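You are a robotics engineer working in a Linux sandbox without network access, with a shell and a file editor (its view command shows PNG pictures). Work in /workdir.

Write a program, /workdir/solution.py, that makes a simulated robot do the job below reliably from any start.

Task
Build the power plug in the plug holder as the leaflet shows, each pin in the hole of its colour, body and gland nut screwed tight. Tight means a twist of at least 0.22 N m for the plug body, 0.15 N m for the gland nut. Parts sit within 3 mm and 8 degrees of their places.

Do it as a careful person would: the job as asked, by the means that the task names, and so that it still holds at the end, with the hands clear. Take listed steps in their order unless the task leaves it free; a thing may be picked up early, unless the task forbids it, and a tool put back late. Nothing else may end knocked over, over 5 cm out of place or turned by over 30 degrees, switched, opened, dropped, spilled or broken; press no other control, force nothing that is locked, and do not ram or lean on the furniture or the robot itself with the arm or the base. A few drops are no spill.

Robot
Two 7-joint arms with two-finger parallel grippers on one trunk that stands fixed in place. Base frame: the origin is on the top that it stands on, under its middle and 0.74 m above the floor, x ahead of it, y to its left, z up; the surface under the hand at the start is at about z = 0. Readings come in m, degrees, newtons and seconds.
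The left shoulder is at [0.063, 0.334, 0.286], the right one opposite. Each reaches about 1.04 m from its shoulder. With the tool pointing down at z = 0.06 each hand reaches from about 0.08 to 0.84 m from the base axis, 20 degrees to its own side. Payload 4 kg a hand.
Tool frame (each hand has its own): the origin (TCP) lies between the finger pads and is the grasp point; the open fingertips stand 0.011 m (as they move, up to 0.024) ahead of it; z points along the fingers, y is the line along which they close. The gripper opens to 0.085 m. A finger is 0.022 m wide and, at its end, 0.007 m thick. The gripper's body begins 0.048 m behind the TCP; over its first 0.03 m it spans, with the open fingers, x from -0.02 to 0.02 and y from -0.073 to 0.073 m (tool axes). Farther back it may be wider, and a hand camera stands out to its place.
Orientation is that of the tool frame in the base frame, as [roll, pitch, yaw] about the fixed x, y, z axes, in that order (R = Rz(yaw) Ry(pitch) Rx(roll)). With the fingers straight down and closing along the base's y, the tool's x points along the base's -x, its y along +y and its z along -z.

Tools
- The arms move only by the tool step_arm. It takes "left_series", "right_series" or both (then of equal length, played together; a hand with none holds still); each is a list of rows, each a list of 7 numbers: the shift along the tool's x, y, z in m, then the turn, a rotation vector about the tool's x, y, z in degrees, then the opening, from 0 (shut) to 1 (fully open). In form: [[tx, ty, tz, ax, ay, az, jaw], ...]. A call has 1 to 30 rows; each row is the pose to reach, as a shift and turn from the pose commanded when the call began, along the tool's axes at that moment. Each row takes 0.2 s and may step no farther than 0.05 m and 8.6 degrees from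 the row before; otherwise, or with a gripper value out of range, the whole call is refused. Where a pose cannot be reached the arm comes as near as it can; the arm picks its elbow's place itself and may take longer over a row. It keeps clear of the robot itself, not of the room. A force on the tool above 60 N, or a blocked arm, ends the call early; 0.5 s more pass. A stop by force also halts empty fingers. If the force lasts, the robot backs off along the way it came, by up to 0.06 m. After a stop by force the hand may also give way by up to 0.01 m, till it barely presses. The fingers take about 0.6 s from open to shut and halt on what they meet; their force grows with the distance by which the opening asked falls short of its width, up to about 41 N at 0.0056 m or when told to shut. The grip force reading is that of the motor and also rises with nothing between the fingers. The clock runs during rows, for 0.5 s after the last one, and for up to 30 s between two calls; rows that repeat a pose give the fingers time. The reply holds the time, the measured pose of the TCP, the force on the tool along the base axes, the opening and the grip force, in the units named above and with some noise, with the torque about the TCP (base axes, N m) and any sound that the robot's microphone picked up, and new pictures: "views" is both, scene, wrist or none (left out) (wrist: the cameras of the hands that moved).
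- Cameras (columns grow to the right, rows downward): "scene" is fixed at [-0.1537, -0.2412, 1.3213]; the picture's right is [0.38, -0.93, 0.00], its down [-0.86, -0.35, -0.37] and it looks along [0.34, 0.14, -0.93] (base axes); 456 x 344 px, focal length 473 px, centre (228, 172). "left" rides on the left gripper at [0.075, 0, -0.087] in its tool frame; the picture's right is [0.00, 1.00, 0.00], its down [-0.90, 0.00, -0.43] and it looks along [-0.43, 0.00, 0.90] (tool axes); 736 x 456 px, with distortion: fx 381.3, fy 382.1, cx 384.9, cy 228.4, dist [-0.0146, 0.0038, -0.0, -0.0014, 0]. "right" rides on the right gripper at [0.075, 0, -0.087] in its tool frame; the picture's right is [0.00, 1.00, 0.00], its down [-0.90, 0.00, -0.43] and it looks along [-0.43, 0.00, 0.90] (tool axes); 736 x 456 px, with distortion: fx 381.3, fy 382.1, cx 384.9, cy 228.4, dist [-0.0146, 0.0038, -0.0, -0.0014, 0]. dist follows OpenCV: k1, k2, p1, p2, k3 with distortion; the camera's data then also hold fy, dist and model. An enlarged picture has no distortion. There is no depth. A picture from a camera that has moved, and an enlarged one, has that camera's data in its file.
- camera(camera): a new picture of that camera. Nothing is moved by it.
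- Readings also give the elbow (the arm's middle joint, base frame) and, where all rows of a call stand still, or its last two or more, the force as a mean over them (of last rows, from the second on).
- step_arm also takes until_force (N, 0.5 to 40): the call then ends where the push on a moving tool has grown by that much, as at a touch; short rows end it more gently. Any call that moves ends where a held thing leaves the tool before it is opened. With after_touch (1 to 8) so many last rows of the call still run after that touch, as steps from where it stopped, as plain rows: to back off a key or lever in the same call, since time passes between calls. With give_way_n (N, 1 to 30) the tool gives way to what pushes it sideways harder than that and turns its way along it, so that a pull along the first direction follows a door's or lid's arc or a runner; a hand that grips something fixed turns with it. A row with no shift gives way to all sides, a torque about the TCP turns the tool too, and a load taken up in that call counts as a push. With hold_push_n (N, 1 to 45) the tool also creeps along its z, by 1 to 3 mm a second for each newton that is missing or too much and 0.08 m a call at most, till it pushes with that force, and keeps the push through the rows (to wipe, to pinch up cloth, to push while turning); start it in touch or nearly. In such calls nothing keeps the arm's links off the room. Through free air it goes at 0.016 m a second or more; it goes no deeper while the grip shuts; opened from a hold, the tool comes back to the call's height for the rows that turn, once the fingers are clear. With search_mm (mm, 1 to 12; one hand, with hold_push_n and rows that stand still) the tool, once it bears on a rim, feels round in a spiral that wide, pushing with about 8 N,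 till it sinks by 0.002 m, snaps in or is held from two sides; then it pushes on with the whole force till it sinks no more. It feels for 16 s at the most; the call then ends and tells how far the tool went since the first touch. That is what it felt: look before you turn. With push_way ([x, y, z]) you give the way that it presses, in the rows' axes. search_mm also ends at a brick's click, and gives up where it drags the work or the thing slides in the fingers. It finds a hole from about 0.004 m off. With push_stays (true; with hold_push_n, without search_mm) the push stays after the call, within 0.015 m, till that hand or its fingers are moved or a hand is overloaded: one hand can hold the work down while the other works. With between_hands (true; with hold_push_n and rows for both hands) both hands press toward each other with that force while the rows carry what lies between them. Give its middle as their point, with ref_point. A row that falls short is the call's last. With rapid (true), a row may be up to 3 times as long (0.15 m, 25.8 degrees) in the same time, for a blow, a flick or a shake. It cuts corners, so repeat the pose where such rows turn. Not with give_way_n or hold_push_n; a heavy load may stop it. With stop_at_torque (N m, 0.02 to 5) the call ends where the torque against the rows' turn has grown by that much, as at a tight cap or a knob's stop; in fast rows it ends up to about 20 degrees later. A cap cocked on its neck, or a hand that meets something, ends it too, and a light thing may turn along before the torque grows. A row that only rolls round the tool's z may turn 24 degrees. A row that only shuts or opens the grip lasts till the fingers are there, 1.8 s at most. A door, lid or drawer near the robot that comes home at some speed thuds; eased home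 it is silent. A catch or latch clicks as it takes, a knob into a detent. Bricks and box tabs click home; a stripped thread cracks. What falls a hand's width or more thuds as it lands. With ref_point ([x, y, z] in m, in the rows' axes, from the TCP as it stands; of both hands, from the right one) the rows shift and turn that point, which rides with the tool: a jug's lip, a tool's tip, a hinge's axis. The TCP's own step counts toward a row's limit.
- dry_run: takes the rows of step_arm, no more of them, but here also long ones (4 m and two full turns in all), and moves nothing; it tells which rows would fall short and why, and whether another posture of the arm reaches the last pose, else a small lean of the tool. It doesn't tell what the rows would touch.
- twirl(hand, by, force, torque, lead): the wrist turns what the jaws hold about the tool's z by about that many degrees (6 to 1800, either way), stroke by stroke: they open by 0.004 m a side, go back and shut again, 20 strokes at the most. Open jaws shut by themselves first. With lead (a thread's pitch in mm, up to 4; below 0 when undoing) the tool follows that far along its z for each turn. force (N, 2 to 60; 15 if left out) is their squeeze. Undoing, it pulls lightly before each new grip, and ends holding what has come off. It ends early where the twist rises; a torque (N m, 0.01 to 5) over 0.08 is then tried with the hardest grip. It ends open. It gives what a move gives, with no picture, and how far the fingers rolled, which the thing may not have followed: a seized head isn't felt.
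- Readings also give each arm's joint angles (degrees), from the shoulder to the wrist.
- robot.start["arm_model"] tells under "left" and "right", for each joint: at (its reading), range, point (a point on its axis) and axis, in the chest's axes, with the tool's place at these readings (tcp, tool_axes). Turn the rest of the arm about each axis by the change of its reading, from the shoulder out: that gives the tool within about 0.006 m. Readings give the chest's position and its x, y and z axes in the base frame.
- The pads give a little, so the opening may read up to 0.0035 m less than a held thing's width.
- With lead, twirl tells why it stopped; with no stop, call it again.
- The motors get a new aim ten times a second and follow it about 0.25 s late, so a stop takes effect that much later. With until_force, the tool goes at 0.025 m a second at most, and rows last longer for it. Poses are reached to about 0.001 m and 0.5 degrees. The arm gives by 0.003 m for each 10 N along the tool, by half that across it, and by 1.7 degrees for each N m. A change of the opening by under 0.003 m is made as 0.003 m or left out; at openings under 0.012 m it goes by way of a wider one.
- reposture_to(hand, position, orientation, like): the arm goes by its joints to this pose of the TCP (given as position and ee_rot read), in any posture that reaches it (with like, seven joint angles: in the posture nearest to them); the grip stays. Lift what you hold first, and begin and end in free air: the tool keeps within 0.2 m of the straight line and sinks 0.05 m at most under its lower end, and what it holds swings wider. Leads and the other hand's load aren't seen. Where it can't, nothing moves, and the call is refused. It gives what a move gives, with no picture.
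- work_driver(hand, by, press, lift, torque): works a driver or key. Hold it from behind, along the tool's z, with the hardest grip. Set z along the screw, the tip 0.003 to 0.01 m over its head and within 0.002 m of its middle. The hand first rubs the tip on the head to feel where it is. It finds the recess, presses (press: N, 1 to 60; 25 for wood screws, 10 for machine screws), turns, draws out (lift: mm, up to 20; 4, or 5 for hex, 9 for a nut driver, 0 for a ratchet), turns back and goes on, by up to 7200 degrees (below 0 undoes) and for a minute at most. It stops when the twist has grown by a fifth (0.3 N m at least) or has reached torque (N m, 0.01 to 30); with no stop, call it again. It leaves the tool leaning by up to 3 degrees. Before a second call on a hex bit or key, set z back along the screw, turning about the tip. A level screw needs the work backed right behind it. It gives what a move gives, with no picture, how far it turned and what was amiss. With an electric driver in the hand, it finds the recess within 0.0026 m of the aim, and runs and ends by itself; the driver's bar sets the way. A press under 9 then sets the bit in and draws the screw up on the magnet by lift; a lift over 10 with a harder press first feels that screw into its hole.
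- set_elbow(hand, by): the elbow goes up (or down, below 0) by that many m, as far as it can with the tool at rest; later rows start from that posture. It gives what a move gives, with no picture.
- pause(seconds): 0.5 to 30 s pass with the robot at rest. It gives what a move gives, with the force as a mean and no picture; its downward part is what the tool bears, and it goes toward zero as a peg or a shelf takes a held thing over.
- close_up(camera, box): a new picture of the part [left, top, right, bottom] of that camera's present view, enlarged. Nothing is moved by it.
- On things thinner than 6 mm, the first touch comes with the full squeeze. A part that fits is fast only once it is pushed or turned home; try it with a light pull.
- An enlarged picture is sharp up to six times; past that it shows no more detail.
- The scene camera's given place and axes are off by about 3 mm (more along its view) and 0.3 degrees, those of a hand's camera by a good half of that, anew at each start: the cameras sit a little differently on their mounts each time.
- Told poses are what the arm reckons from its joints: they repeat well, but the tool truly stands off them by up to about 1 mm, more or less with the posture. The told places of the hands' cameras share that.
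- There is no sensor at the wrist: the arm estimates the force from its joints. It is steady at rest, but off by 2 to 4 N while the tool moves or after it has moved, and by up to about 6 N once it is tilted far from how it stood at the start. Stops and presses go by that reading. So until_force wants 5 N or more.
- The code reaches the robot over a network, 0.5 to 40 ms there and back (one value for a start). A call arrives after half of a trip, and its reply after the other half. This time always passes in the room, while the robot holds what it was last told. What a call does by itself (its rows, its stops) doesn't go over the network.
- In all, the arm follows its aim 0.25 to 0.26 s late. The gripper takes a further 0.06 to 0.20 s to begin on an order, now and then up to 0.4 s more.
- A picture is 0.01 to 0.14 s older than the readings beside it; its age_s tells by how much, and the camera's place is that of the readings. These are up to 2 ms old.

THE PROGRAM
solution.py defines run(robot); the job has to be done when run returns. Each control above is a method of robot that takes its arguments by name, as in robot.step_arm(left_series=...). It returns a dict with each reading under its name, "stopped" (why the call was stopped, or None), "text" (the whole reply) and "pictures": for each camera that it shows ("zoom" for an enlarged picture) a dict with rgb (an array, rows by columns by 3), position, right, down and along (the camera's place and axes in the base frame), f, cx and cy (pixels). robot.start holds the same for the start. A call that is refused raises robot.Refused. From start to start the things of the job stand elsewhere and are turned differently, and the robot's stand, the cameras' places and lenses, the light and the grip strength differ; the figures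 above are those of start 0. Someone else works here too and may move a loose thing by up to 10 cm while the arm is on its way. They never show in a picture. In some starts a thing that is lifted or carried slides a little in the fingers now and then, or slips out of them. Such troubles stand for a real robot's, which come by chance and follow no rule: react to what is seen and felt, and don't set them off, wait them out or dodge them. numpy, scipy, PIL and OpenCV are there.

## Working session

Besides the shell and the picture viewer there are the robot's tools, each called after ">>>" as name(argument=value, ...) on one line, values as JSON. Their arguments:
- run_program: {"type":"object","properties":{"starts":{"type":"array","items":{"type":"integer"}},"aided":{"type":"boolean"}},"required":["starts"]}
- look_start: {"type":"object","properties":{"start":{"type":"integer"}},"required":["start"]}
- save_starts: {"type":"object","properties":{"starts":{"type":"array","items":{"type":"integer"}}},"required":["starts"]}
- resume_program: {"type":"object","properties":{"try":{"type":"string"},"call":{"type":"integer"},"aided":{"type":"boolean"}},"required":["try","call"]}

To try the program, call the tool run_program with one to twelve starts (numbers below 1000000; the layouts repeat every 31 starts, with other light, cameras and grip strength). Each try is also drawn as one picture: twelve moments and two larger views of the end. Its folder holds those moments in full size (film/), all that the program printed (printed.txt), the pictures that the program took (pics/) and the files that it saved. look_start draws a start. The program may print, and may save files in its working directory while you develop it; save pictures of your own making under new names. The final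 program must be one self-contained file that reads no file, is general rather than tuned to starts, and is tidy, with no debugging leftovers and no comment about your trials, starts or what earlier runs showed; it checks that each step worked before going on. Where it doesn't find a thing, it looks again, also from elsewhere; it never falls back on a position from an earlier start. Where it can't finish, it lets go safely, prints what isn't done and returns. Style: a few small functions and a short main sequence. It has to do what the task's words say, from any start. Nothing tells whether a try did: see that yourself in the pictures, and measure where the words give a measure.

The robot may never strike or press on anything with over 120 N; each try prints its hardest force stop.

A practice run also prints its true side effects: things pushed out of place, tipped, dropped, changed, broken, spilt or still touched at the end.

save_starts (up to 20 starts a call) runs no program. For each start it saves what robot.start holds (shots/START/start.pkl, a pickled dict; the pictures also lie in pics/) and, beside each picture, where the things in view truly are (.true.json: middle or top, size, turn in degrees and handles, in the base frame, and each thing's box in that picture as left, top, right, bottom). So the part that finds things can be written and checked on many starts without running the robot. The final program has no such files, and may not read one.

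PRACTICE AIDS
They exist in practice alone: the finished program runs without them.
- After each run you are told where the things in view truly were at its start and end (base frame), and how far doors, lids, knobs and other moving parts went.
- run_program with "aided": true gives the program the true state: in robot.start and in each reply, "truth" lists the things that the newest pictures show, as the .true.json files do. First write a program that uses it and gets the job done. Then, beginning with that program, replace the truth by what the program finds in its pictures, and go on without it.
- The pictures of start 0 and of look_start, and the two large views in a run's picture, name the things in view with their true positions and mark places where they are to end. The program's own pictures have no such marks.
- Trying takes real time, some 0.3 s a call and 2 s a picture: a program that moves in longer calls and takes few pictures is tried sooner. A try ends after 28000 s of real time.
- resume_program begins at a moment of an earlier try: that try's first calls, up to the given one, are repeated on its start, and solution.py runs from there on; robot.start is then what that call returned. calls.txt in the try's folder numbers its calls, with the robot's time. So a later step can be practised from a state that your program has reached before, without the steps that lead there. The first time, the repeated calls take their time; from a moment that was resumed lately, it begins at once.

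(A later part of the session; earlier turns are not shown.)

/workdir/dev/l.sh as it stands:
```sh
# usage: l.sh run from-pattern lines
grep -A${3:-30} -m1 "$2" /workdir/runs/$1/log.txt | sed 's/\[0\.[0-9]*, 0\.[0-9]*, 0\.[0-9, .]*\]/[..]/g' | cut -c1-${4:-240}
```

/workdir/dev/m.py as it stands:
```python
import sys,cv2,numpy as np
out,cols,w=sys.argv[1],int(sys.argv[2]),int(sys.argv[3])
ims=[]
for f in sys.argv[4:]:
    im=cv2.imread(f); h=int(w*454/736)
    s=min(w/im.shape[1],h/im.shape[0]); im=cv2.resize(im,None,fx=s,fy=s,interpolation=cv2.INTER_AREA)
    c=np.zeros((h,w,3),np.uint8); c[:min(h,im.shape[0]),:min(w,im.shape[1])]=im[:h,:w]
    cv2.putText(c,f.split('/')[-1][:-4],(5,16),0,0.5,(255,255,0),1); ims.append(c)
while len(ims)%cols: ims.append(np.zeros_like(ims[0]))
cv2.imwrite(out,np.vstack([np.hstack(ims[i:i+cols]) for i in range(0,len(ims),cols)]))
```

>>> run_program(starts=[162,163,164,165,166,167,168,169,170,171,172,173], aided=true)

```text
start 162: the program ran to its end; ended at 1431 s after 691 calls; force stops 0; side effects: none; picture: runs/076_start162/film.png
truly, at the start (base frame, m): plug shell middle [0.411, 0.252, 0.032], turned 55.0 degrees; contact carrier middle [0.146, 0.183, 0.015], turned -16.0 degrees; green contact pin middle [0.23, -0.148, 0.049], turned -90.0 degrees; brown contact pin middle [0.23, -0.034, 0.048], turned -90.0 degrees; black contact pin middle [0.23, -0.186, 0.048], turned -90.0 degrees; grey contact pin middle [0.23, -0.072, 0.048], turned -90.0 degrees; blue contact pin middle [0.23, -0.11, 0.048], turned -90.0 degrees; pin retainer middle [0.251, 0.447, 0.006], turned -20.0 degrees; sealing ring middle [0.172, 0.079, 0.004], turned 157.0 degrees; clamping cage middle [0.346, 0.108, 0.012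], turned -167.0 degrees; cable grommet middle [0.335, -0.244, 0.013], turned -21.0 degrees; plug body middle [0.06, 0.504, 0.03], turned -76.0 degrees; gland nut middle [0.414, 0.01, 0.017], turned 118.0 degrees; leaflet middle [0.6, 0.169, 0.133], turned -92.0 degrees; parts carton middle [0.605, -0.24, 0.075], turned -92.0 degrees; parts carton middle [0.605, 0.56, 0.075], turned -87.0 degrees
truly, at the end (base frame, m): plug shell middle [0.238, 0.225, 0.042], turned -92.0 degrees; blue contact pin middle [0.235, 0.239, 0.063], turned -48.0 degrees; sealing ring middle [0.24, 0.224, 0.061], turned 127.0 degrees; clamping cage middle [0.24, 0.225, 0.141], turned -158.0 degrees; cable grommet middle [0.24, 0.225, 0.149], turned -106.0 degrees; plug body middle [0.24, 0.225, 0.104], turned 142.0 degrees; gland nut middle [0.24, 0.225, 0.15], turned -68.0 degrees

start 163: the program ran to its end; ended at 1148 s after 591 calls; force stops 0; side effects: none; picture: runs/076_start163/film.png
truly, at the start (base frame, m): plug shell middle [0.337, 0.472, 0.032], turned 172.0 degrees; contact carrier middle [0.392, 0.179, 0.015], turned -88.0 degrees; green contact pin middle [0.23, -0.248, 0.049], turned -90.0 degrees; black contact pin middle [0.23, -0.286, 0.048], turned -90.0 degrees; grey contact pin middle [0.23, -0.172, 0.048], turned -90.0 degrees; pin retainer middle [0.112, 0.447, 0.006], turned 115.0 degrees; sealing ring middle [0.165, 0.199, 0.004], turned 162.0 degrees; clamping cage middle [0.236, -0.023, 0.012], turned 94.0 degrees; cable grommet middle [0.347, -0.315, 0.013], turned -68.0 degrees; plug body middle [0.302, 0.298, 0.03], turned 18.0 degrees; gland nut middle [0.087, 0.064, 0.017], turned 26.0 degrees; parts carton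 middle [0.605, 0.46, 0.075], turned -87.0 degrees; leaflet middle [0.61, 0.067, 0.133], turned -85.0 degrees; parts carton middle [0.605, -0.34, 0.075], turned -92.0 degrees
truly, at the end (base frame, m): plug shell middle [0.239, 0.125, 0.042], turned -91.0 degrees; contact carrier middle [0.239, 0.125, 0.069], turned -93.0 degrees; green contact pin middle [0.225, 0.126, 0.062], turned -62.0 degrees; brown contact pin middle [0.235, 0.111, 0.063], turned -105.0 degrees; black contact pin middle [0.252, 0.115, 0.063], turned -92.0 degrees; grey contact pin middle [0.253, 0.133, 0.063], turned -62.0 degrees; blue contact pin middle [0.236, 0.139, 0.063], turned -92.0 degrees; pin retainer middle [0.24, 0.125, 0.092], turned 122.0 degrees; sealing ring middle [0.24, 0.125, 0.061], turned 166.0 degrees; clamping cage middle [0.24, 0.125, 0.141], turned 122.0 degrees; cable grommet middle [0.24, 0.125, 0.149], turned -47.0 degrees; plug body middle [0.24, 0.125, 0.104], turned -140.0 degrees; gland nut middle [0.24, 0.125, 0.15], turned 126.0 degrees

start 164: the program ran to its end; ended at 1491 s after 733 calls; force stops 0; side effects: none; picture: runs/076_start164/film.png
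truly, at the start (base frame, m): plug shell middle [0.101, 0.206, 0.032], turned -98.0 degrees; contact carrier middle [0.142, 0.398, 0.015], turned -127.0 degrees; pin retainer middle [0.372, 0.205, 0.006], turned 71.0 degrees; clamping cage middle [0.327, 0.042, 0.012], turned -105.0 degrees; cable grommet middle [0.152, 0.087, 0.013], turned -63.0 degrees; plug body middle [0.263, 0.45, 0.03], turned -144.0 degrees; gland nut middle [0.16, -0.246, 0.017], turned 66.0 degrees; parts carton middle [0.605, -0.24, 0.075], turned -92.0 degrees; leaflet middle [0.557, 0.176, 0.133], turned -87.0 degrees
truly, at the end (base frame, m): plug shell middle [0.239, 0.225, 0.042], turned -90.0 degrees; contact carrier middle [0.24, 0.225, 0.069], turned -89.0 degrees; green contact pin middle [0.226, 0.225, 0.062], turned -44.0 degrees; brown contact pin middle [0.237, 0.21, 0.063], turned -90.0 degrees; black contact pin middle [0.253, 0.217, 0.063], turned -44.0 degrees; grey contact pin middle [0.253, 0.234, 0.063], turned -60.0 degrees; blue contact pin middle [0.236, 0.239, 0.063], turned -60.0 degrees; pin retainer middle [0.242, 0.225, 0.092], turned -161.0 degrees; sealing ring middle [0.224, 0.232, 0.086], turned -82.0 degrees; clamping cage middle [0.327, 0.042, 0.012], turned -105.0 degrees; cable grommet middle [0.152, 0.087, 0.013], turned -63.0 degrees; plug body middle [0.263, 0.45, 0.03], turned -144.0 degrees; gland nut middle [0.16, -0.246, 0.017], turned 66.0 degrees

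start 165: the program crashed; ended at 319 s after 140 calls; force stops 0; side effects: none; picture: runs/076_start165/film.png
truly, at the start (base frame, m): plug shell middle [0.204, 0.021, 0.032], turned 53.0 degrees; contact carrier middle [0.348, 0.214, 0.015], turned -56.0 degrees; green contact pin middle [0.18, -0.248, 0.049], turned -90.0 degrees; brown contact pin middle [0.18, -0.134, 0.048], turned -90.0 degrees; black contact pin middle [0.18, -0.286, 0.048], turned -90.0 degrees; grey contact pin middle [0.18, -0.172, 0.048], turned -90.0 degrees; blue contact pin middle [0.18, -0.21, 0.048], turned -90.0 degrees; sealing ring middle [0.177, 0.509, 0.004], turned -27.0 degrees; clamping cage middle [0.106, 0.047, 0.012], turned 18.0 degrees; plug body middle [0.31, 0.054, 0.03], turned -104.0 degrees; gland nut middle [0.348, -0.172, 0.017], turned 86.0 degrees; leaflet middle [0.513, 0.076, 0.133], turned -90.0 degrees; parts carton middle [0.555, -0.34, 0.075], turned -92.0 degrees
truly, at the end (base frame, m): plug shell middle [0.189, 0.125, 0.042], turned -90.0 degrees; contact carrier middle [0.335, 0.299, 0.023], turned -180.0 degrees; green contact pin middle [0.18, -0.248, 0.049], turned -90.0 degrees; brown contact pin middle [0.18, -0.134, 0.048], turned -90.0 degrees; black contact pin middle [0.18, -0.286, 0.048], turned -90.0 degrees; grey contact pin middle [0.18, -0.172, 0.048], turned -90.0 degrees; blue contact pin middle [0.18, -0.21, 0.048], turned -90.0 degrees; pin retainer middle [0.178, 0.237, 0.006], turned 55.0 degrees; sealing ring middle [0.177, 0.509, 0.004], turned -27.0 degrees; clamping cage middle [0.106, 0.047, 0.012], turned 18.0 degrees; plug body middle [0.31, 0.054, 0.03], turned -104.0 degrees; gland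 nut middle [0.348, -0.172, 0.017], turned 86.0 degrees; leaflet middle [0.513, 0.076, 0.133], turned -90.0 degrees; parts carton middle [0.555, 0.46, 0.075], turned -87.0 degrees
): _run_rec(_Rec(robot))
                    ~~~~~~~~^^^^^^^^^^^^^
  File "solution.py", line 1754, in run
    try: _run(_Spy(robot))
         ~~~~^^^^^^^^^^^^^
  File "solution.py", line 1648, in run
    job.build_in(part)
    ~~~~~~~~~~~~^^^^^^
  File "solution.py", line 1818, in _bi2
    try: _bi(j, part)
         ~~~^^^^^^^^^
  File "solution.py", line 1793, in _build1
    try: _build0(j, part)
         ~~~~~~~^^^^^^^^^
  File "solution.py", line 1771, in new
    _dump(self); _log("STATE", name, *[x.name for x in a if hasattr(x, "name")]); return old(self, *a, **k)
                                                                                         ~~~^^^^^^^^^^^^^^^
  File "solution.py", line 1623, in build_in
    self.inspect(part)
    ~~~~~~~~~~~~^^^^^^
  File "solution.py", line 1771, in new
    _dump(self); _log("STATE", name, *[x.name for x in a if hasattr(x, "name")]); return old(self, *a, **k)
                                                                                         ~~~^^^^^^^^^^^^^^^
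  File "solution.py", line 1263, in inspect
    if self.sight(self.aim_camera(centre, yaw, 0.22, leans=(0, 15, 30)), part, afresh=True):
       ~~~~~~~~~~^^^^^^^^^^^^^^^^^^^^^^^^^^^^^^^^^^^^^^^^^^^^^^^^^^^^^^^^^^^^^^^^^^^^^^^^^^
  File "solution.py", line 1703, in new
    try: r = old(self, *a, **k)
             ~~~^^^^^^^^^^^^^^^
  File "solution.py", line 1245, in sight
    poses = np.vstack([likely_spins(view, shape, pose, hiding) for pose in poses])
                       ~~~~~~~~~~~~^^^^^^^^^^^^^^^^^^^^^^^^^^^
  File "solution.py", line 414, in likely_spins
    peaks = [view.contrast(visible_edges(view, [(shape, pose)], hiding), np.arange(-4, 5)).max(1) for pose in poses]
             ~~~~~~~~~~~~~^^^^^^^^^^^^^^^^^^^^^^^^^^^^^^^^^^^^^^^^^^^^^^^^^^^^^^^^^^^^^^^^
  File "solution.py", line 329, in contrast
    du, dv = (sample(slope, pixels + offsets[:, None] * normals) for slope in self.slopes)
    ^^^^^^
  File "solution.py", line 329, in <genexpr>
    du, dv = (sample(slope, pixels + offsets[:, None] * normals) for slope in self.slopes)
              ~~~~~~^^^^^^^^^^^^^^^^^^^^^^^^^^^^^^^^^^^^^^^^^^^^
  File "solution.py", line 337, in sample
    return cv2.remap(image, grid, None, cv2.INTER_LINEAR).reshape(pixels.shape[:-1] + image.shape[2:])
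           ~~~~~~~~~^^^^^^^^^^^^^^^^^^^^^^^^^^^^^^^^^^^^^
cv2.error: OpenCV(4.12.0) /io/opencv/modules/imgproc/src/imgwarp.cpp:1703: error: (-215:Assertion failed) !_map1.empty() in function 'remap'

start 166: the program ran to its end; ended at 1664 s after 747 calls; force stops 0; side effects: none; picture: runs/076_start166/film.png
truly, at the start (base frame, m): plug shell middle [0.318, 0.188, 0.032], turned 169.0 degrees; contact carrier middle [0.148, 0.269, 0.015], turned -93.0 degrees; green contact pin middle [0.18, -0.198, 0.049], turned -90.0 degrees; black contact pin middle [0.18, -0.236, 0.048], turned -90.0 degrees; grey contact pin middle [0.18, -0.122, 0.048], turned -90.0 degrees; blue contact pin middle [0.18, -0.16, 0.048], turned -90.0 degrees; pin retainer middle [0.063, 0.437, 0.006], turned -82.0 degrees; sealing ring middle [0.278, 0.07, 0.004], turned -124.0 degrees; cable grommet middle [0.183, 0.078, 0.013], turned 34.0 degrees; plug body middle [0.265, 0.479, 0.03], turned 24.0 degrees; gland nut middle [0.053, 0.12, 0.017], turned -89.0 degrees; leaflet middle [0.554, 0.132, 0.133], turned -92.0 degrees; parts carton middle [0.555, -0.29, 0.075], turned -92.0 degrees; parts carton middle [0.555, 0.51, 0.075], turned -87.0 degrees
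truly, at the end (base frame, m): plug shell middle [0.189, 0.175, 0.042], turned -90.0 degrees; contact carrier middle [0.189, 0.175, 0.069], turned -91.0 degrees; green contact pin middle [0.175, 0.176, 0.062], turned 44.0 degrees; brown contact pin middle [0.186, 0.16, 0.063], turned -75.0 degrees; black contact pin middle [0.202, 0.166, 0.063], turned -136.0 degrees; grey contact pin middle [0.203, 0.184, 0.063], turned 5.0 degrees; blue contact pin middle [0.186, 0.19, 0.063], turned 6.0 degrees; pin retainer middle [0.19, 0.175, 0.092], turned 125.0 degrees; sealing ring middle [0.186, 0.176, 0.093], turned -126.0 degrees; clamping cage middle [0.072, -0.048, 0.012], turned -136.0 degrees; cable grommet middle [0.181, 0.043, 0.013], turned -18.0 degrees; plug body middle [0.265, 0.479, 0.03], turned 24.0 degrees; gland nut middle [0.053, 0.12, 0.017], turned -89.0 degrees

start 167: the program ran to its end; ended at 2218 s after 1026 calls; force stops 0; side effects: none; picture: runs/076_start167/film.png
truly, at the start (base frame, m): plug shell middle [0.186, -0.158, 0.032], turned 103.0 degrees; contact carrier middle [0.076, 0.096, 0.015], turned -140.0 degrees; pin retainer middle [0.243, 0.148, 0.006], turned -125.0 degrees; sealing ring middle [0.39, 0.218, 0.004], turned -1.0 degrees; plug body middle [0.324, 0.046, 0.03], turned 155.0 degrees; parts carton middle [0.555, -0.49, 0.075], turned -92.0 degrees; leaflet middle [0.536, -0.102, 0.133], turned -105.0 degrees; parts carton middle [0.555, 0.31, 0.075], turned -87.0 degrees
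truly, at the end (base frame, m): plug shell middle [0.189, -0.025, 0.042], turned -90.0 degrees; black contact pin middle [0.161, -0.176, 0.005], turned 178.0 degrees; grey contact pin middle [0.203, -0.017, 0.063], turned -89.0 degrees; pin retainer middle [0.191, -0.026, 0.092], turned 90.0 degrees; sealing ring middle [0.191, -0.025, 0.061], turned 5.0 degrees; clamping cage middle [0.19, -0.025, 0.141], turned -10.0 degrees; cable grommet middle [0.191, -0.025, 0.149], turned -30.0 degrees; plug body middle [0.19, -0.025, 0.104], turned 87.0 degrees; gland nut middle [0.19, -0.025, 0.15], turned 139.0 degrees

start 168: the program ran to its end; ended at 1425 s after 545 calls; force stops 0; side effects: none; picture: runs/076_start168/film.png
truly, at the start (base frame, m): plug shell middle [0.102, 0.031, 0.032], turned -87.0 degrees; contact carrier middle [0.133, 0.212, 0.015], turned 92.0 degrees; green contact pin middle [0.23, -0.298, 0.049], turned -90.0 degrees; grey contact pin middle [0.23, -0.222, 0.048], turned -90.0 degrees; pin retainer middle [0.207, 0.489, 0.006], turned -82.0 degrees; sealing ring middle [0.266, 0.369, 0.004], turned -82.0 degrees; cable grommet middle [0.387, 0.049, 0.013], turned -137.0 degrees; plug body middle [0.365, 0.256, 0.03], turned 179.0 degrees; gland nut middle [0.33, -0.298, 0.017], turned -107.0 degrees; leaflet middle [0.598, 0.02, 0.133], turned -84.0 degrees; parts carton middle [0.605, -0.39, 0.075], turned -92.0 degrees
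truly, at the end (base frame, m): plug shell middle [0.239, 0.075, 0.042], turned -92.0 degrees; contact carrier middle [0.241, 0.076, 0.084], turned -90.0 degrees; green contact pin middle [0.23, -0.298, 0.049], turned -90.0 degrees; brown contact pin middle [0.23, -0.184, 0.048], turned -90.0 degrees; black contact pin middle [0.23, -0.336, 0.048], turned -90.0 degrees; grey contact pin middle [0.23, -0.222, 0.048], turned -90.0 degrees; blue contact pin middle [0.23, -0.26, 0.048], turned -90.0 degrees; pin retainer middle [0.207, 0.489, 0.006], turned -82.0 degrees; sealing ring middle [0.266, 0.369, 0.004], turned -82.0 degrees; cable grommet middle [0.387, 0.049, 0.013], turned -137.0 degrees; plug body middle [0.365, 0.256, 0.03], turned 179.0 degrees; gland nut middle [0.33, -0.298, 0.017], turned -107.0 degrees

start 169: the program ran to its end; ended at 1189 s after 624 calls; force stops 0; side effects: none; picture: runs/076_start169/film.png
truly, at the start (base frame, m): plug shell middle [0.413, 0.314, 0.032], turned 48.0 degrees; contact carrier middle [0.22, 0.405, 0.015], turned -132.0 degrees; green contact pin middle [0.28, -0.298, 0.049], turned -90.0 degrees; brown contact pin middle [0.28, -0.184, 0.048], turned -90.0 degrees; black contact pin middle [0.28, -0.336, 0.048], turned -90.0 degrees; grey contact pin middle [0.28, -0.222, 0.048], turned -90.0 degrees; blue contact pin middle [0.28, -0.26, 0.048], turned -90.0 degrees; pin retainer middle [0.215, -0.034, 0.006], turned 146.0 degrees; sealing ring middle [0.442, 0.0, 0.004], turned 1.0 degrees; clamping cage middle [0.108, -0.055, 0.012], turned 150.0 degrees; cable grommet middle [0.38, -0.291, 0.013], turned -89.0 degrees; plug body middle [0.114, 0.047, 0.03], turned -175.0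 degrees; gland nut middle [0.335, -0.436, 0.017], turned 84.0 degrees; leaflet middle [0.634, -0.001, 0.133], turned -103.0 degrees; parts carton middle [0.655, -0.39, 0.075], turned -92.0 degrees
truly, at the end (base frame, m): plug shell middle [0.289, 0.075, 0.042], turned -92.0 degrees; grey contact pin middle [0.302, 0.083, 0.063], turned -33.0 degrees; pin retainer middle [0.29, 0.075, 0.092], turned -165.0 degrees; sealing ring middle [0.291, 0.075, 0.061], turned -33.0 degrees; clamping cage middle [0.29, 0.075, 0.141], turned 179.0 degrees; cable grommet middle [0.29, 0.075, 0.149], turned -83.0 degrees; plug body middle [0.29, 0.075, 0.104], turned 156.0 degrees; gland nut middle [0.29, 0.075, 0.15], turned 19.0 degrees

start 170: the program ran to its end; ended at 1982 s after 946 calls; force stops 0; side effects: none; picture: runs/076_start170/film.png
truly, at the start (base frame, m): plug shell middle [0.131, 0.115, 0.032], turned -93.0 degrees; contact carrier middle [0.197, 0.646, 0.015], turned 46.0 degrees; green contact pin middle [0.23, -0.148, 0.049], turned -90.0 degrees; brown contact pin middle [0.23, -0.034, 0.048], turned -90.0 degrees; black contact pin middle [0.23, -0.186, 0.048], turned -90.0 degrees; grey contact pin middle [0.23, -0.072, 0.048], turned -90.0 degrees; blue contact pin middle [0.23, -0.11, 0.048], turned -90.0 degrees; pin retainer middle [0.363, 0.453, 0.006], turned -9.0 degrees; sealing ring middle [0.36, 0.149, 0.004], turned -170.0 degrees; clamping cage middle [0.189, -0.147, 0.012], turned 16.0 degrees; cable grommet middle [0.397, 0.216, 0.013], turned 98.0 degrees; plug body middle [0.34, 0.35, 0.03], turned 121.0 degrees; gland nut middle [0.264, 0.074, 0.017], turned 86.0 degrees; leaflet middle [0.609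, 0.161, 0.133], turned -90.0 degrees; parts carton middle [0.605, -0.24, 0.075], turned -92.0 degrees; parts carton middle [0.605, 0.56, 0.075], turned -87.0 degrees
truly, at the end (base frame, m): plug shell middle [0.238, 0.224, 0.042], turned -91.0 degrees; contact carrier middle [0.239, 0.224, 0.069], turned -90.0 degrees; green contact pin middle [0.224, 0.224, 0.062], turned -57.0 degrees; brown contact pin middle [0.149, 0.17, 0.005], turned -144.0 degrees; black contact pin middle [0.252, 0.215, 0.063], turned -47.0 degrees; sealing ring middle [0.24, 0.224, 0.061], turned -164.0 degrees; clamping cage middle [0.241, 0.224, 0.141], turned 54.0 degrees; cable grommet middle [0.241, 0.224, 0.149], turned -14.0 degrees; plug body middle [0.24, 0.224, 0.104], turned 47.0 degrees; gland nut middle [0.24, 0.224, 0.15], turned -57.0 degrees

start 171: the program ran to its end; ended at 2202 s after 990 calls; force stops 0; side effects: pp body on the floor; picture: runs/076_start171/film.png
truly, at the start (base frame, m): plug shell middle [0.283, 0.234, 0.032], turned 33.0 degrees; contact carrier middle [0.177, 0.073, 0.015], turned 75.0 degrees; green contact pin middle [0.28, -0.298, 0.049], turned -90.0 degrees; brown contact pin middle [0.28, -0.184, 0.048], turned -90.0 degrees; black contact pin middle [0.28, -0.336, 0.048], turned -90.0 degrees; grey contact pin middle [0.28, -0.222, 0.048], turned -90.0 degrees; blue contact pin middle [0.28, -0.26, 0.048], turned -90.0 degrees; pin retainer middle [0.046, 0.163, 0.006], turned 109.0 degrees; sealing ring middle [0.375, 0.125, 0.004], turned 126.0 degrees; clamping cage middle [0.156, -0.049, 0.012], turned 47.0 degrees; cable grommet middle [0.355, -0.226, 0.013], turned 161.0 degrees; plug body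 middle [0.408, 0.23, 0.03], turned 132.0 degrees; gland nut middle [0.155, -0.284, 0.017], turned 65.0 degrees; leaflet middle [0.613, 0.025, 0.133], turned -95.0 degrees; parts carton middle [0.655, -0.39, 0.075], turned -92.0 degrees
truly, at the end (base frame, m): plug shell middle [0.288, 0.075, 0.042], turned -89.0 degrees; contact carrier middle [0.289, 0.074, 0.069], turned -89.0 degrees; pin retainer middle [0.29, 0.074, 0.092], turned 127.0 degrees; sealing ring middle [0.289, 0.074, 0.061], turned 144.0 degrees; clamping cage middle [0.156, -0.049, 0.012], turned 47.0 degrees; cable grommet middle [0.355, -0.226, 0.013], turned 161.0 degrees; gland nut middle [0.155, -0.284, 0.017], turned 65.0 degrees

start 172: the program ran to its end; ended at 2363 s after 1109 calls; force stops 0; side effects: none; picture: runs/076_start172/film.png
truly, at the start (base frame, m): plug shell middle [0.257, 0.193, 0.032], turned -11.0 degrees; contact carrier middle [0.394, 0.113, 0.015], turned -58.0 degrees; green contact pin middle [0.28, -0.298, 0.049], turned -90.0 degrees; brown contact pin middle [0.28, -0.184, 0.048], turned -90.0 degrees; black contact pin middle [0.28, -0.336, 0.048], turned -90.0 degrees; grey contact pin middle [0.28, -0.222, 0.048], turned -90.0 degrees; blue contact pin middle [0.28, -0.26, 0.048], turned -90.0 degrees; pin retainer middle [0.2, -0.019, 0.006], turned 153.0 degrees; sealing ring middle [0.24, 0.326, 0.004], turned 51.0 degrees; clamping cage middle [0.39, -0.219, 0.012], turned -149.0 degrees; cable grommet middle [0.405, -0.273, 0.013], turned 141.0 degrees; plug body middle [0.469, -0.03, 0.03], turned 87.0 degrees; gland nut middle [0.249, -0.107, 0.017], turned 99.0 degrees; leaflet middle [0.658, 0.007, 0.133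], turned -89.0 degrees; parts carton middle [0.655, -0.39, 0.075], turned -92.0 degrees; parts carton middle [0.655, 0.41, 0.075], turned -87.0 degrees
truly, at the end (base frame, m): plug shell middle [0.288, 0.075, 0.042], turned -91.0 degrees; grey contact pin middle [0.425, 0.139, 0.005], turned 1.0 degrees; sealing ring middle [0.289, 0.075, 0.061], turned 36.0 degrees; clamping cage middle [0.29, 0.075, 0.141], turned -172.0 degrees; cable grommet middle [0.29, 0.074, 0.149], turned 139.0 degrees; plug body middle [0.29, 0.075, 0.104], turned 56.0 degrees; gland nut middle [0.29, 0.075, 0.15], turned -167.0 degrees

start 173: the program ran to its end; ended at 2271 s after 1072 calls; force stops 0; side effects: none; picture: runs/076_start173/film.png
truly, at the start (base frame, m): plug shell middle [0.183, 0.32, 0.032], turned -85.0 degrees; contact carrier middle [0.263, 0.017, 0.015], turned -165.0 degrees; pin retainer middle [0.375, 0.322, 0.006], turned 62.0 degrees; sealing ring middle [0.29, 0.524, 0.004], turned -68.0 degrees; clamping cage middle [0.05, -0.142, 0.012], turned 125.0 degrees; cable grommet middle [0.472, 0.091, 0.013], turned 100.0 degrees; plug body middle [0.387, 0.201, 0.03], turned 91.0 degrees; gland nut middle [0.074, 0.08, 0.017], turned -108.0 degrees; leaflet middle [0.605, 0.06, 0.133], turned -88.0 degrees; parts carton middle [0.605, 0.46, 0.075], turned -87.0 degrees; parts carton middle [0.605, -0.34, 0.075], turned -92.0 degrees
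truly, at the end (base frame, m): plug shell middle [0.239, 0.125, 0.042], turned -92.0 degrees; contact carrier middle [0.239, 0.124, 0.069], turned -92.0 degrees; green contact pin middle [0.33, -0.083, 0.006], turned -156.0 degrees; brown contact pin middle [0.235, 0.11, 0.063], turned -60.0 degrees; pin retainer middle [0.24, 0.125, 0.092], turned -20.0 degrees; sealing ring middle [0.241, 0.125, 0.061], turned -153.0 degrees; clamping cage middle [0.24, 0.125, 0.141], turned -173.0 degrees; cable grommet middle [0.241, 0.125, 0.149], turned -175.0 degrees; plug body middle [0.24, 0.125, 0.104], turned -106.0 degrees; gland nut middle [0.24, 0.125, 0.15], turned 24.0 degrees
```

```bash
cd /workdir; for s in 164 166 167 168 170 171 172 173; do echo "== $s"; grep -E "DROP|LOST|PRINT" runs/076_start$s/log.txt | sed 's/PRINT Trying again: //' | awk '{t=$2; $1="";$2=""; if ($0!=p) print t,$0; p=$0}' | cut -c1-120 | head -24 | tr '\n' ';'; echo; done
```

```text
== 164
#57   DROP shell 4 mm off the plug;#60   the shell slipped out of the fingers.;#65   the shell doesn't show in its place.;#273   DROP retainer 9 mm off the plug;#276   the retainer slipped out of the fingers.;#281   the retainer doesn't show in its place.;#332   DROP ring 22 mm off the plug;#335   the ring slipped out of the fingers.;#343   the ring doesn't show in its place.;#515   neither hand has room there.;#731   LOST ring true [224. 232. 86.] yaw -172 tilt 67;#731   PRINT Not done: ring, body, cage, grommet, nut, because practice cap.;
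== 166
#58   DROP shell 25 mm off the plug;#61   the shell slipped out of the fingers.;#66   the shell doesn't show in its place.;#171   the shell can't be found.;#175   the shell doesn't show in its place.;#285   the shell can't be found.;#365   DROP carrier 20 mm off the plug;#368   the carrier slipped out of the fingers.;#373   the carrier doesn't show in its place.;#493   DROP grey pin [341. -36. 120.];#496   the grey pin slipped out of the fingers.;#630   DROP ring 6 mm off the plug;#633   the ring slipped out of the fingers.;#638   the ring doesn't show in its place.;#657   the fingers missed the ring.;#744   LOST ring true [186. 176. 93.] yaw 144 tilt 31;#744   PRINT Not done: ring, body, cage, grommet, nut, because the fingers missed the ring.;
== 167
#141   DROP brown pin [ 184. -264. 152.];#144   the brown pin slipped out of the fingers.;#182   DROP black pin [ 220. -401. 131.];#185   the black pin slipped out of the fingers.;#256   the black pin doesn't show in its place.;#302   PRINT No look at [0.28, -0.26]: no clear route for the left arm.;#592   LOST black pin true [217. -43. 66.] yaw 10 tilt 16;#604   DROP grey pin [ 181. -166. 120.];#607   the grey pin slipped out of the fingers.;#658   DROP blue pin [ 204. -186. 120.];#661   the blue pin slipped out of the fingers.;#731   DROP retainer [320. 10. 112.];#734   the retainer slipped out of the fingers.;#930   DROP grommet [ 77. -96. 93.];#933   the grommet slipped out of the fingers.;
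== 168
#53   DROP shell [107. 30. 173.];#56   the shell slipped out of the fingers.;#139   the carrier slipped out of the fingers.;#162   DROP carrier 5 mm off the plug;#165   the carrier slipped out of the fingers.;#170   the carrier doesn't show in its place.;#480   neither hand has room there.;#541   LOST carrier true [241. 76. 84.] yaw -180 tilt 38;#541   PRINT Not done: carrier, green pin, brown pin, black pin, grey pin, blue pin, retainer, ring, body, cage, grommet;
== 170
#57   DROP shell [150. 203. 96.];#60   the shell slipped out of the fingers.;#115   DROP carrier [235. 618. 72.];#118   the carrier slipped out of the fingers.;#189   DROP brown pin [230. -34. 157.];#192   the brown pin slipped out of the fingers.;#213   the brown pin doesn't show in its place.;#599   LOST brown pin true [203. 226. 51.] yaw -136 tilt 11;
== 171
#133   DROP brown pin [ 278. -136. 132.];#136   the brown pin slipped out of the fingers.;#332   DROP brown pin 23 mm off the plug;#335   the brown pin slipped out of the fingers.;#340   the brown pin doesn't show in its place.;#425   the grey pin slipped out of the fingers.;#581   DROP body [371. 74. 148.];#584   the body slipped out of the fingers.;#643   the body can't be found.;#647   the body doesn't show in its place.;#717   the body can't be found.;#721   the body doesn't show in its place.;#791   the body can't be found.;#795   the body doesn't show in its place.;#872   the body can't be found.;#987   LOST body true [-706. 1253. -710.] yaw -137 tilt 90;#987   PRINT Not done: body, cage, grommet, nut, because practice cap.;
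== 172
#58   DROP shell 28 mm off the plug;#61   the shell slipped out of the fingers.;#66   the shell doesn't show in its place.;#174   DROP green pin 11 mm off the plug;#177   the green pin slipped out of the fingers.;#182   the green pin doesn't show in its place.;#296   DROP grey pin [ 233. -172. 120.];#299   the grey pin slipped out of the fingers.;#706   LOST grey pin true [425. 139. 5.] yaw -89 tilt 86;#722   DROP blue pin [ 250. -257. 146.];#725   the blue pin slipped out of the fingers.;#897   DROP cage 4 mm off the plug;#900   the cage slipped out of the fingers.;#905   the cage doesn't show in its place.;#993   DROP nut 7 mm off the plug;#996   the nut slipped out of the fingers.;#1001   the nut doesn't show in its place.;
== 173
#56   DROP shell [214. 201. 110.];#59   the shell slipped out of the fingers.;#136   DROP green pin [327. -87. 120.];#139   the green pin slipped out of the fingers.;#336   neither hand has room there.;#542   LOST green pin true [330. -83. 6.] yaw 114 tilt 87;#578   the black pin slipped out of the fingers.;#629   DROP grey pin [175. -99. 120.];#632   the grey pin slipped out of the fingers.;#821   DROP body 17 mm off the plug;#824   the body slipped out of the fingers.;#829   the body doesn't show in its place.;#862   the body slipped out of the fingers.;#969   DROP grommet [311. 159. 150.];#972   the grommet slipped out of the fingers.;
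```

```bash
cd /workdir; f(){ sh dev/l.sh 076_start$1 "$2" $3 190 | grep -v -E "travel|STATE" | sed -E 's/ +\[\[.*//; s/ o[0-9]+ \[[^]]*\] \[[^]]*\]//; s/ \[[0-9.]+s\]//' | cut -c1-150; echo; }; f 172 "DROP grey" 130; f 173 "DROP green" 110
```

```text
 604.8 #296 DROP grey pin [ 233. -172.  120.]
 610.5 #299 PRINT Trying again: the grey pin slipped out of the fingers.
 616.0 #303 sight grey pin False [ 280.  -221.7   47.4] yaw -0.2 tilt 0 true [ 205. -169.    5.] yaw 149 tilt 86
 619.6 #306 sight grey pin False [ 280.  -221.7   47.4] yaw -0.2 tilt 0 true [ 205. -169.    5.] yaw 149 tilt 86
 624.7 #309 sight grey pin False [ 280.  -221.7   47.4] yaw -0.2 tilt 0 true [ 205. -169.    5.] yaw 149 tilt 86
 629.2 #312 search 1 grey pin [ 207. -169.    7.] tilt 90; true [ 205. -169.    5.] yaw 149 tilt 86
 634.2 #315 sight grey pin True [ 207.4 -169.1    8.4] yaw 146.3 tilt 83 true [ 205. -169.    5.] yaw 149 tilt 86
 634.2 #315 plan grey pin left lean 0 yaw -214 cost 0.61 at [ 178.96 -150.05   28.83]
 642.5 #319 sight grey pin True [ 206.7 -169.3    9.3] yaw 147.3 tilt 85 true [ 205. -169.    5.] yaw 149 tilt 86
 644.6 #322 sight grey pin True [ 206.8 -169.6    8.7] yaw 147.2 tilt 85 true [ 205. -169.    5.] yaw 149 tilt 86
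 659.5 #329    step_arm STOP stopped in row 12 (left hand): until_force [ 1.9 -1.   0.2] z 0.0265 []
 659.5 #329    let_go grey pin part at [-118.6  -97.5  -10.5  -68.7   69.3   68.7] [ 1.9 -1.   0.2]
 662.2 #331 set_down 
 667.6 #335 sight grey pin True [425.9 139.2   8. ] yaw -88.5 tilt 87 true [425. 139.   5.] yaw -89 tilt 86
 708.7 #356 search 6 grey pin [ 45. 477.   7.] tilt 90; true [425. 139.   5.] yaw -89 tilt 86
 725.6 #360 sight grey pin False [ 45.4 476.7   6.7] yaw 151.9 tilt 90 true [425. 139.   5.] yaw -89 tilt 86
 729.3 #363 sight grey pin False [ 45.4 476.7   6.7] yaw 151.9 tilt 90 true [425. 139.   5.] yaw -89 tilt 86
 759.2 #374 sight grey pin False [ 45.4 476.7   6.7] yaw 151.9 tilt 90 true [425. 139.   5.] yaw -89 tilt 86
 826.1 #401 search 7 grey pin [560. 309.   7.] tilt 90; true [425. 139.   5.] yaw -89 tilt 86
 843.1 #405 sight grey pin False [560.4 308.7   6.7] yaw 90.0 tilt 90 true [425. 139.   5.] yaw -89 tilt 86
 846.8 #408 sight grey pin False [560.4 308.7   6.7] yaw 90.0 tilt 90 true [425. 139.   5.] yaw -89 tilt 86
 851.5 #411 sight grey pin True [561.9 304.   10.9] yaw 90.9 tilt 95 true [425. 139.   5.] yaw -89 tilt 86
 895.6 #433 search 6 grey pin [597. 214.   7.] tilt 90; true [425. 139.   5.] yaw -89 tilt 86
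 908.4 #436 sight grey pin False [596.6 214.    6.7] yaw 0.0 tilt 90 true [425. 139.   5.] yaw -89 tilt 86
 911.8 #439 sight grey pin False [596.6 214.    6.7] yaw 0.0 tilt 90 true [425. 139.   5.] yaw -89 tilt 86
 915.5 #442 sight grey pin False [596.6 214.    6.7] yaw 0.0 tilt 90 true [425. 139.   5.] yaw -89 tilt 86
 974.2 #471 search 8 grey pin [ 559. -287.    7.] tilt 90; true [425. 139.   5.] yaw -89 tilt 86
 994.8 #475 sight grey pin False [ 558.6 -286.6    6.7] yaw -90.0 tilt 90 true [425. 139.   5.] yaw -89 tilt 86
 999.6 #478 sight grey pin False [ 558.6 -286.6    6.7] yaw -90.0 tilt 90 true [425. 139.   5.] yaw -89 tilt 86
1003.8 #481 sight grey pin False [ 558.6 -286.6    6.7] yaw -90.0 tilt 90 true [425. 139.   5.] yaw -89 tilt 86
1076.9 #515 search 7 grey pin [ 551. -510.    7.] tilt 90; true [425. 139.   5.] yaw -89 tilt 86
1092.8 #518 REFUSED right from [48.1, -26.8, -43.3, 48.7, 72.3, 108.3, -31.1] [0.1558, -0.303, 0.8844] to [14.0, -28.0, -12.0, 87.0, 93.0, 59.0, 6.0] 
1102.2 #523 sight grey pin False [ 550.9 -509.8    6.7] yaw -88.1 tilt 90 true [425. 139.   5.] yaw -89 tilt 86
1106.3 #526 sight grey pin False [ 550.9 -509.8    6.7] yaw -88.1 tilt 90 true [425. 139.   5.] yaw -89 tilt 86
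1110.5 #529 sight grey pin False [ 550.9 -509.8    6.7] yaw -88.1 tilt 90 true [425. 139.   5.] yaw -89 tilt 86
1189.3 #567 search 9 grey pin [596. 249.   7.] tilt 90; true [425. 139.   5.] yaw -89 tilt 86
1209.6 #571 sight grey pin False [596.  249.3   6.7] yaw 146.2 tilt 90 true [425. 139.   5.] yaw -89 tilt 86
1213.1 #574 sight grey pin False [596.  249.3   6.7] yaw 146.2 tilt 90 true [425. 139.   5.] yaw -89 tilt 86
1216.8 #577 sight grey pin False [596.  249.3   6.7] yaw 146.2 tilt 90 true [425. 139.   5.] yaw -89 tilt 86

 248.4 #136 DROP green pin [327. -87. 120.]
 255.0 #139 PRINT Trying again: the green pin slipped out of the fingers.
 260.8 #143 search 1 green pin [329. -82.   7.] tilt 90; true [330. -83.   6.] yaw 114 tilt 87
 266.9 #146 sight green pin True [333.4 -83.4  14. ] yaw 104.1 tilt 92 true [330. -83.   6.] yaw 114 tilt 87
 271.7 #149 sight green pin True [332.  -86.7  14.1] yaw 101.9 tilt 87 true [330. -83.   6.] yaw 114 tilt 87
 271.7 #149 plan green pin right lean 45 yaw -78 cost 0.40 at [322.59 -42.11  33.06]
 291.7 #157 sight green pin True [328.7 -80.4   8.4] yaw 102.0 tilt 87 true [330. -83.   6.] yaw 114 tilt 87
 296.6 #160 sight green pin True [330.5 -84.1  11.2] yaw 102.7 tilt 89 true [330. -83.   6.] yaw 114 tilt 87
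 301.4 #163 sight green pin True [329.8 -87.6  13.1] yaw 101.7 tilt 85 true [330. -83.   6.] yaw 114 tilt 87
 301.4 #163 plan green pin right lean 45 yaw -78 cost 0.44 at [320.53 -42.95  32.77]
 312.3 #167 sight green pin True [328.2 -80.    8.7] yaw 102.0 tilt 87 true [330. -83.   6.] yaw 114 tilt 87
 317.0 #170 sight green pin True [330.9 -84.2  11.9] yaw 103.4 tilt 91 true [330. -83.   6.] yaw 114 tilt 87
 321.8 #173 sight green pin True [329.3 -87.2  12. ] yaw 101.6 tilt 86 true [330. -83.   6.] yaw 114 tilt 87
 321.8 #173 plan green pin right lean 45 yaw -78 cost 0.61 at [320.15 -42.51  31.06]
 332.7 #177 sight green pin True [328.8 -81.5   7.5] yaw 102.0 tilt 88 true [330. -83.   6.] yaw 114 tilt 87
 337.5 #180 sight green pin True [330.9 -84.1  12.2] yaw 103.5 tilt 91 true [330. -83.   6.] yaw 114 tilt 87
 342.2 #183 sight green pin True [329.7 -87.   12.2] yaw 101.6 tilt 86 true [330. -83.   6.] yaw 114 tilt 87
 342.2 #183 plan green pin right lean 45 yaw -78 cost 0.57 at [320.49 -42.34  31.42]
 353.2 #187 sight green pin True [329.  -81.5   7.8] yaw 102.1 tilt 88 true [330. -83.   6.] yaw 114 tilt 87
 358.1 #190 sight green pin True [331.2 -84.2  12.1] yaw 103.5 tilt 91 true [330. -83.   6.] yaw 114 tilt 87
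 363.0 #193 sight green pin True [330.  -87.3  12.3] yaw 101.6 tilt 86 true [330. -83.   6.] yaw 114 tilt 87
 363.0 #193 plan green pin right lean 45 yaw -78 cost 0.56 at [320.79 -42.61  31.52]
 373.9 #197 sight green pin True [328.5 -81.6   7.7] yaw 102.0 tilt 88 true [330. -83.   6.] yaw 114 tilt 87
 378.7 #200 sight green pin True [330.6 -84.2  11.2] yaw 102.8 tilt 89 true [330. -83.   6.] yaw 114 tilt 87
 378.7 #200 plan green pin right lean 45 yaw -77 cost 0.82 at [320.5  -39.67  28.45]
 387.9 #204 sight green pin True [328.8 -81.7   7.5] yaw 102.0 tilt 88 true [330. -83.   6.] yaw 114 tilt 87
 390.1 #207 sight green pin True [329.  -83.9   6.1] yaw 102.1 tilt 88 true [330. -83.   6.] yaw 114 tilt 87
 395.0 #210 sight green pin True [331.2 -84.1  12.3] yaw 103.4 tilt 91 true [330. -83.   6.] yaw 114 tilt 87
 399.8 #213 sight green pin True [329.9 -87.1  12.4] yaw 101.7 tilt 86 true [330. -83.   6.] yaw 114 tilt 87
 399.8 #213 plan green pin right lean 45 yaw -78 cost 0.56 at [320.67 -42.45  31.53]
 410.8 #217 sight green pin True [328.6 -81.2   7.9] yaw 102.0 tilt 87 true [330. -83.   6.] yaw 114 tilt 87
 415.5 #220 sight green pin True [330.9 -84.2  12.1] yaw 103.5 tilt 91 true [330. -83.   6.] yaw 114 tilt 87
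 420.2 #223 sight green pin True [329.9 -87.3  12.3] yaw 101.5 tilt 85 true [330. -83.   6.] yaw 114 tilt 87
 420.2 #223 plan green pin right lean 45 yaw -79 cost 0.50 at [320.86 -42.63  32.17]
 431.0 #227 sight green pin True [329.  -80.5  11.9] yaw 101.7 tilt 82 true [330. -83.   6.] yaw 114 tilt 87
 435.8 #230 sight green pin True [327.9 -83.2   6.2] yaw 101.8 tilt 87 true [330. -83.   6.] yaw 114 tilt 87
 470.8 #247 search 5 green pin [ 44. 472.   7.] tilt 90; true [330. -83.   6.] yaw 114 tilt 87
 500.5 #256 sight green pin False [ 44.2 472.3   6.7] yaw 153.8 tilt 90 true [330. -83.   6.] yaw 114 tilt 87
 503.8 #259 sight green pin False [ 44.2 472.3   6.7] yaw 153.8 tilt 90 true [330. -83.   6.] yaw 114 tilt 87
 508.2 #262 sight green pin False [ 44.2 472.3   6.7] yaw 153.8 tilt 90 true [330. -83.   6.] yaw 114 tilt 87
 563.4 #286 search 5 green pin [  44. -473.    7.] tilt 90; true [330. -83.   6.] yaw 114 tilt 87
 586.5 #295 sight green pin False [  44.2 -473.1    6.7] yaw -153.8 tilt 90 true [330. -83.   6.] yaw 114 tilt 87
 589.7 #298 sight green pin False [  44.2 -473.1    6.7] yaw -153.8 tilt 90 true [330. -83.   6.] yaw 114 tilt 87
 593.0 #301 sight green pin False [  44.2 -473.1    6.7] yaw -153.8 tilt 90 true [330. -83.   6.] yaw 114 tilt 87
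 629.1 #320 search 5 green pin [ 240. -281.    7.] tilt 90; true [330. -83.   6.] yaw 114 tilt 87
 649.7 #327 sight green pin True [ 242.2 -281.7    6.7] yaw 92.6 tilt 92 true [330. -83.   6.] yaw 114 tilt 87
```

```bash
cd /workdir; f(){ sh dev/l.sh 076_start$1 "$2" $3 230 | grep -v -E "travel|STATE" | sed -E 's/ +\[\[.*//; s/ \[[0-9.]+s\]//' | cut -c1-190; echo; }; f 170 "DROP brown" 24; f 167 "DROP black" 62
```

```text
 347.1 #189 DROP brown pin [230. -34. 157.]
 351.9 #192 PRINT Trying again: the brown pin slipped out of the fingers.
 357.7 #196 sight brown pin True o46 [0.75] [ 0.6  0.4  0.2  0.  -0.  -0. ] [230.4 -33.6  48. ] yaw -0.1 tilt 0 true [230. -34.  48.] yaw 152 tilt 0
 357.7 #196 plan brown pin right lean 0 yaw -240 cost 0.15 at [230.44 -33.64  96.71]
 362.9 #200 sight brown pin True o47 [0.78] [ 0.  -0.1  0.1 -0.  -0.  -0. ] [230.5 -33.7  48.1] yaw -0.1 tilt 0 true [230. -34.  48.] yaw 152 tilt 0
 365.0 #203 sight brown pin True o48 [0.75] [-0.  -0.1 -0.  -0.  -0.  -0. ] [230.4 -33.8  48.1] yaw -0.1 tilt 0 true [230. -34.  48.] yaw 152 tilt 0
 375.4 #208    step_arm STOP stopped in row 18 (right hand): the held thing left the tool [ 1.5 -0.5 -1.2] z 0.2058 []
 375.4 #208 PRINT Trying again: the brown pin slipped out of the fingers.
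 379.2 #212 sight_stack o49 [0.74] [-0.5 -0.3  0.2  0.3  0.3 -0.1]
 379.2 #213 check TROUBLE the brown pin doesn't show in its place o50 [..] [-0.6  1.  -2.2 -0.2 -0.3  0. ]
 379.2 #213 PRINT Trying again: the brown pin doesn't show in its place.
 424.6 #236 search 6 brown pin [291. 208.   7.] tilt 90; true [203. 226.  51.] yaw -136 tilt 11

 310.8 #182 DROP black pin [ 220. -401.  131.]
 316.1 #185 PRINT Trying again: the black pin slipped out of the fingers.
 332.6 #193 sight black pin False o45 [0.13] [ 11.4 -15.4   0.1  -0.2  -0.2  -0. ] [ 180.1 -435.7   46.9] yaw -0.2 tilt 0 true [ 215. -392.    5.] yaw 89 tilt 86
 336.2 #196 sight black pin False o46 [0.09] [ 7.8 -1.9 -0.2 -0.   0.  -0. ] [ 180.1 -435.7   46.9] yaw -0.2 tilt 0 true [ 215. -392.    5.] yaw 89 tilt 86
 340.3 #199 sight black pin False o47 [0.05] [ 7.8  2.9 -0.3  0.   0.   0. ] [ 180.1 -435.7   46.9] yaw -0.2 tilt 0 true [ 215. -392.    5.] yaw 89 tilt 86
 344.2 #202 search 1 black pin [ 213. -393.    7.] tilt 90; true [ 215. -392.    5.] yaw 89 tilt 86
 349.7 #205 sight black pin True o49 [..] [-0.2 -2.8  1.1  1.7 -2.4 -0. ] [ 215.9 -392.8    6.9] yaw 73.3 tilt 88 true [ 215. -392.    5.] yaw 89 tilt 86
 349.7 #205 plan black pin None
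 355.0 #208 search 1
 355.0 #208 plan black pin None
 390.5 #215    step_arm STOP stopped in row 10 (left hand): until_force [ 0.5 -1.8  2.5] z 0.0345 []
 397.4 #218 draw black pin from [ 216. -393.    7.] left lean -15 yaw 30 cost -2.23 at [ 321.19 -356.74   40.58]
 416.4 #227 search 1 black pin [ 229. -396.    7.] tilt 90; true [ 229. -396.    5.] yaw -101 tilt 87
 423.0 #230 sight black pin True o52 [..] [ 0.4 -3.2  1.  -3.3 -0.9  0. ] [ 232.1 -396.2    6.3] yaw 78.3 tilt 89 true [ 229. -396.    5.] yaw -101 tilt 87
 423.0 #230 plan black pin right lean 45 yaw -102 cost 1.77 at [ 241.53 -350.53   25.89]
 431.1 #234 sight black pin True o53 [0.72] [ 0.6  3.1 -0.9  0.5 -2.2 -0. ] [ 228.8 -396.4    5.7] yaw 77.8 tilt 87 true [ 229. -396.    5.] yaw -101 tilt 87
 433.1 #237 sight black pin True o54 [0.73] [ 0.1  0.1 -0.   0.2  0.1 -0. ] [ 228.8 -396.4    5.5] yaw 77.7 tilt 87 true [ 229. -396.    5.] yaw -101 tilt 87
 451.7 #246 sight_held black pin o55 [..] [ 0.4 -0.7  0.6 -0.2 -1.8 -0.2] right lean -43 yaw 1 cost 0.30 at [219.68 -33.69 130.47] 0.0102
 451.7 #247 sight_stack o56 [0.69] [-0.5 -0.  -0.5  0.1 -0.  -0. ]
 457.6 #249    step_arm STOP stopped in row 12 (right hand): until_force [-0.9 -1.2  0.4] z 0.1723 []
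 472.9 #250    step_arm STOP stopped in row 2 (right hand): it sank and bears again, or is held from two sides [-0.4 -0.7  0.9] z 0.1194 []
 472.9 #250    FEEL [  3.3  -3.2 -52.9] ["right joints allow a turn about the tool's z of: [360.0, -120.0]", 'the right tool went since the first touch: [0.0033, -0.0035, -0.0528]', 'stopped
 472.9 #250    let_go black pin part at [-4.3  4.5  7.7  0.7  0.5  0.3] [-0.4 -0.7  0.9]
 475.5 #252 insert o57 [0.89] [-0.1  0.   0.  -0.  -0.   0.6]
 478.4 #255 sight_stack o58 [0.67] [-0.1  0.1  0.3  0.2 -0.1 -0.1]
 478.4 #256 check TROUBLE the black pin doesn't show in its place o59 [..] [ 0.9  4.  -7.6 -1.2  0.7 -0. ]
 478.4 #256 PRINT Trying again: the black pin doesn't show in its place.
 525.5 #280 search 6 black pin [  3. 334.   7.] tilt 90; true [217. -43.  66.] yaw 10 tilt 16
 579.8 #291 sight black pin False o66 [..] [-0.2 -3.4  1.7 -0.9 -1.  -0. ] [  2.9 333.8   6.7] yaw -58.1 tilt 90 true [217. -43.  66.] yaw 10 tilt 16
```

```bash
cd /workdir; grep "sight_held black" runs/076_start167/log.txt | head -1 | cut -c1-200; python3 dev/m.py dev/a.png 2 700 runs/076_start167/o055*.jpg runs/076_start167/o056*.jpg runs/076_start167/o058*.jpg runs/076_start170/o049*.jpg
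```

```text
 451.7 #246 sight_held black pin o55 [0.58, 0.62, 0.28, 0.31, 0.65, 0.38, 0.49, 0.68, 0.65] [ 0.4 -0.7  0.6 -0.2 -1.8 -0.2] right lean -43 yaw 1 cost 0.30 at [219.68 -33.69 130.47] 0.0102 [0.5s]
```

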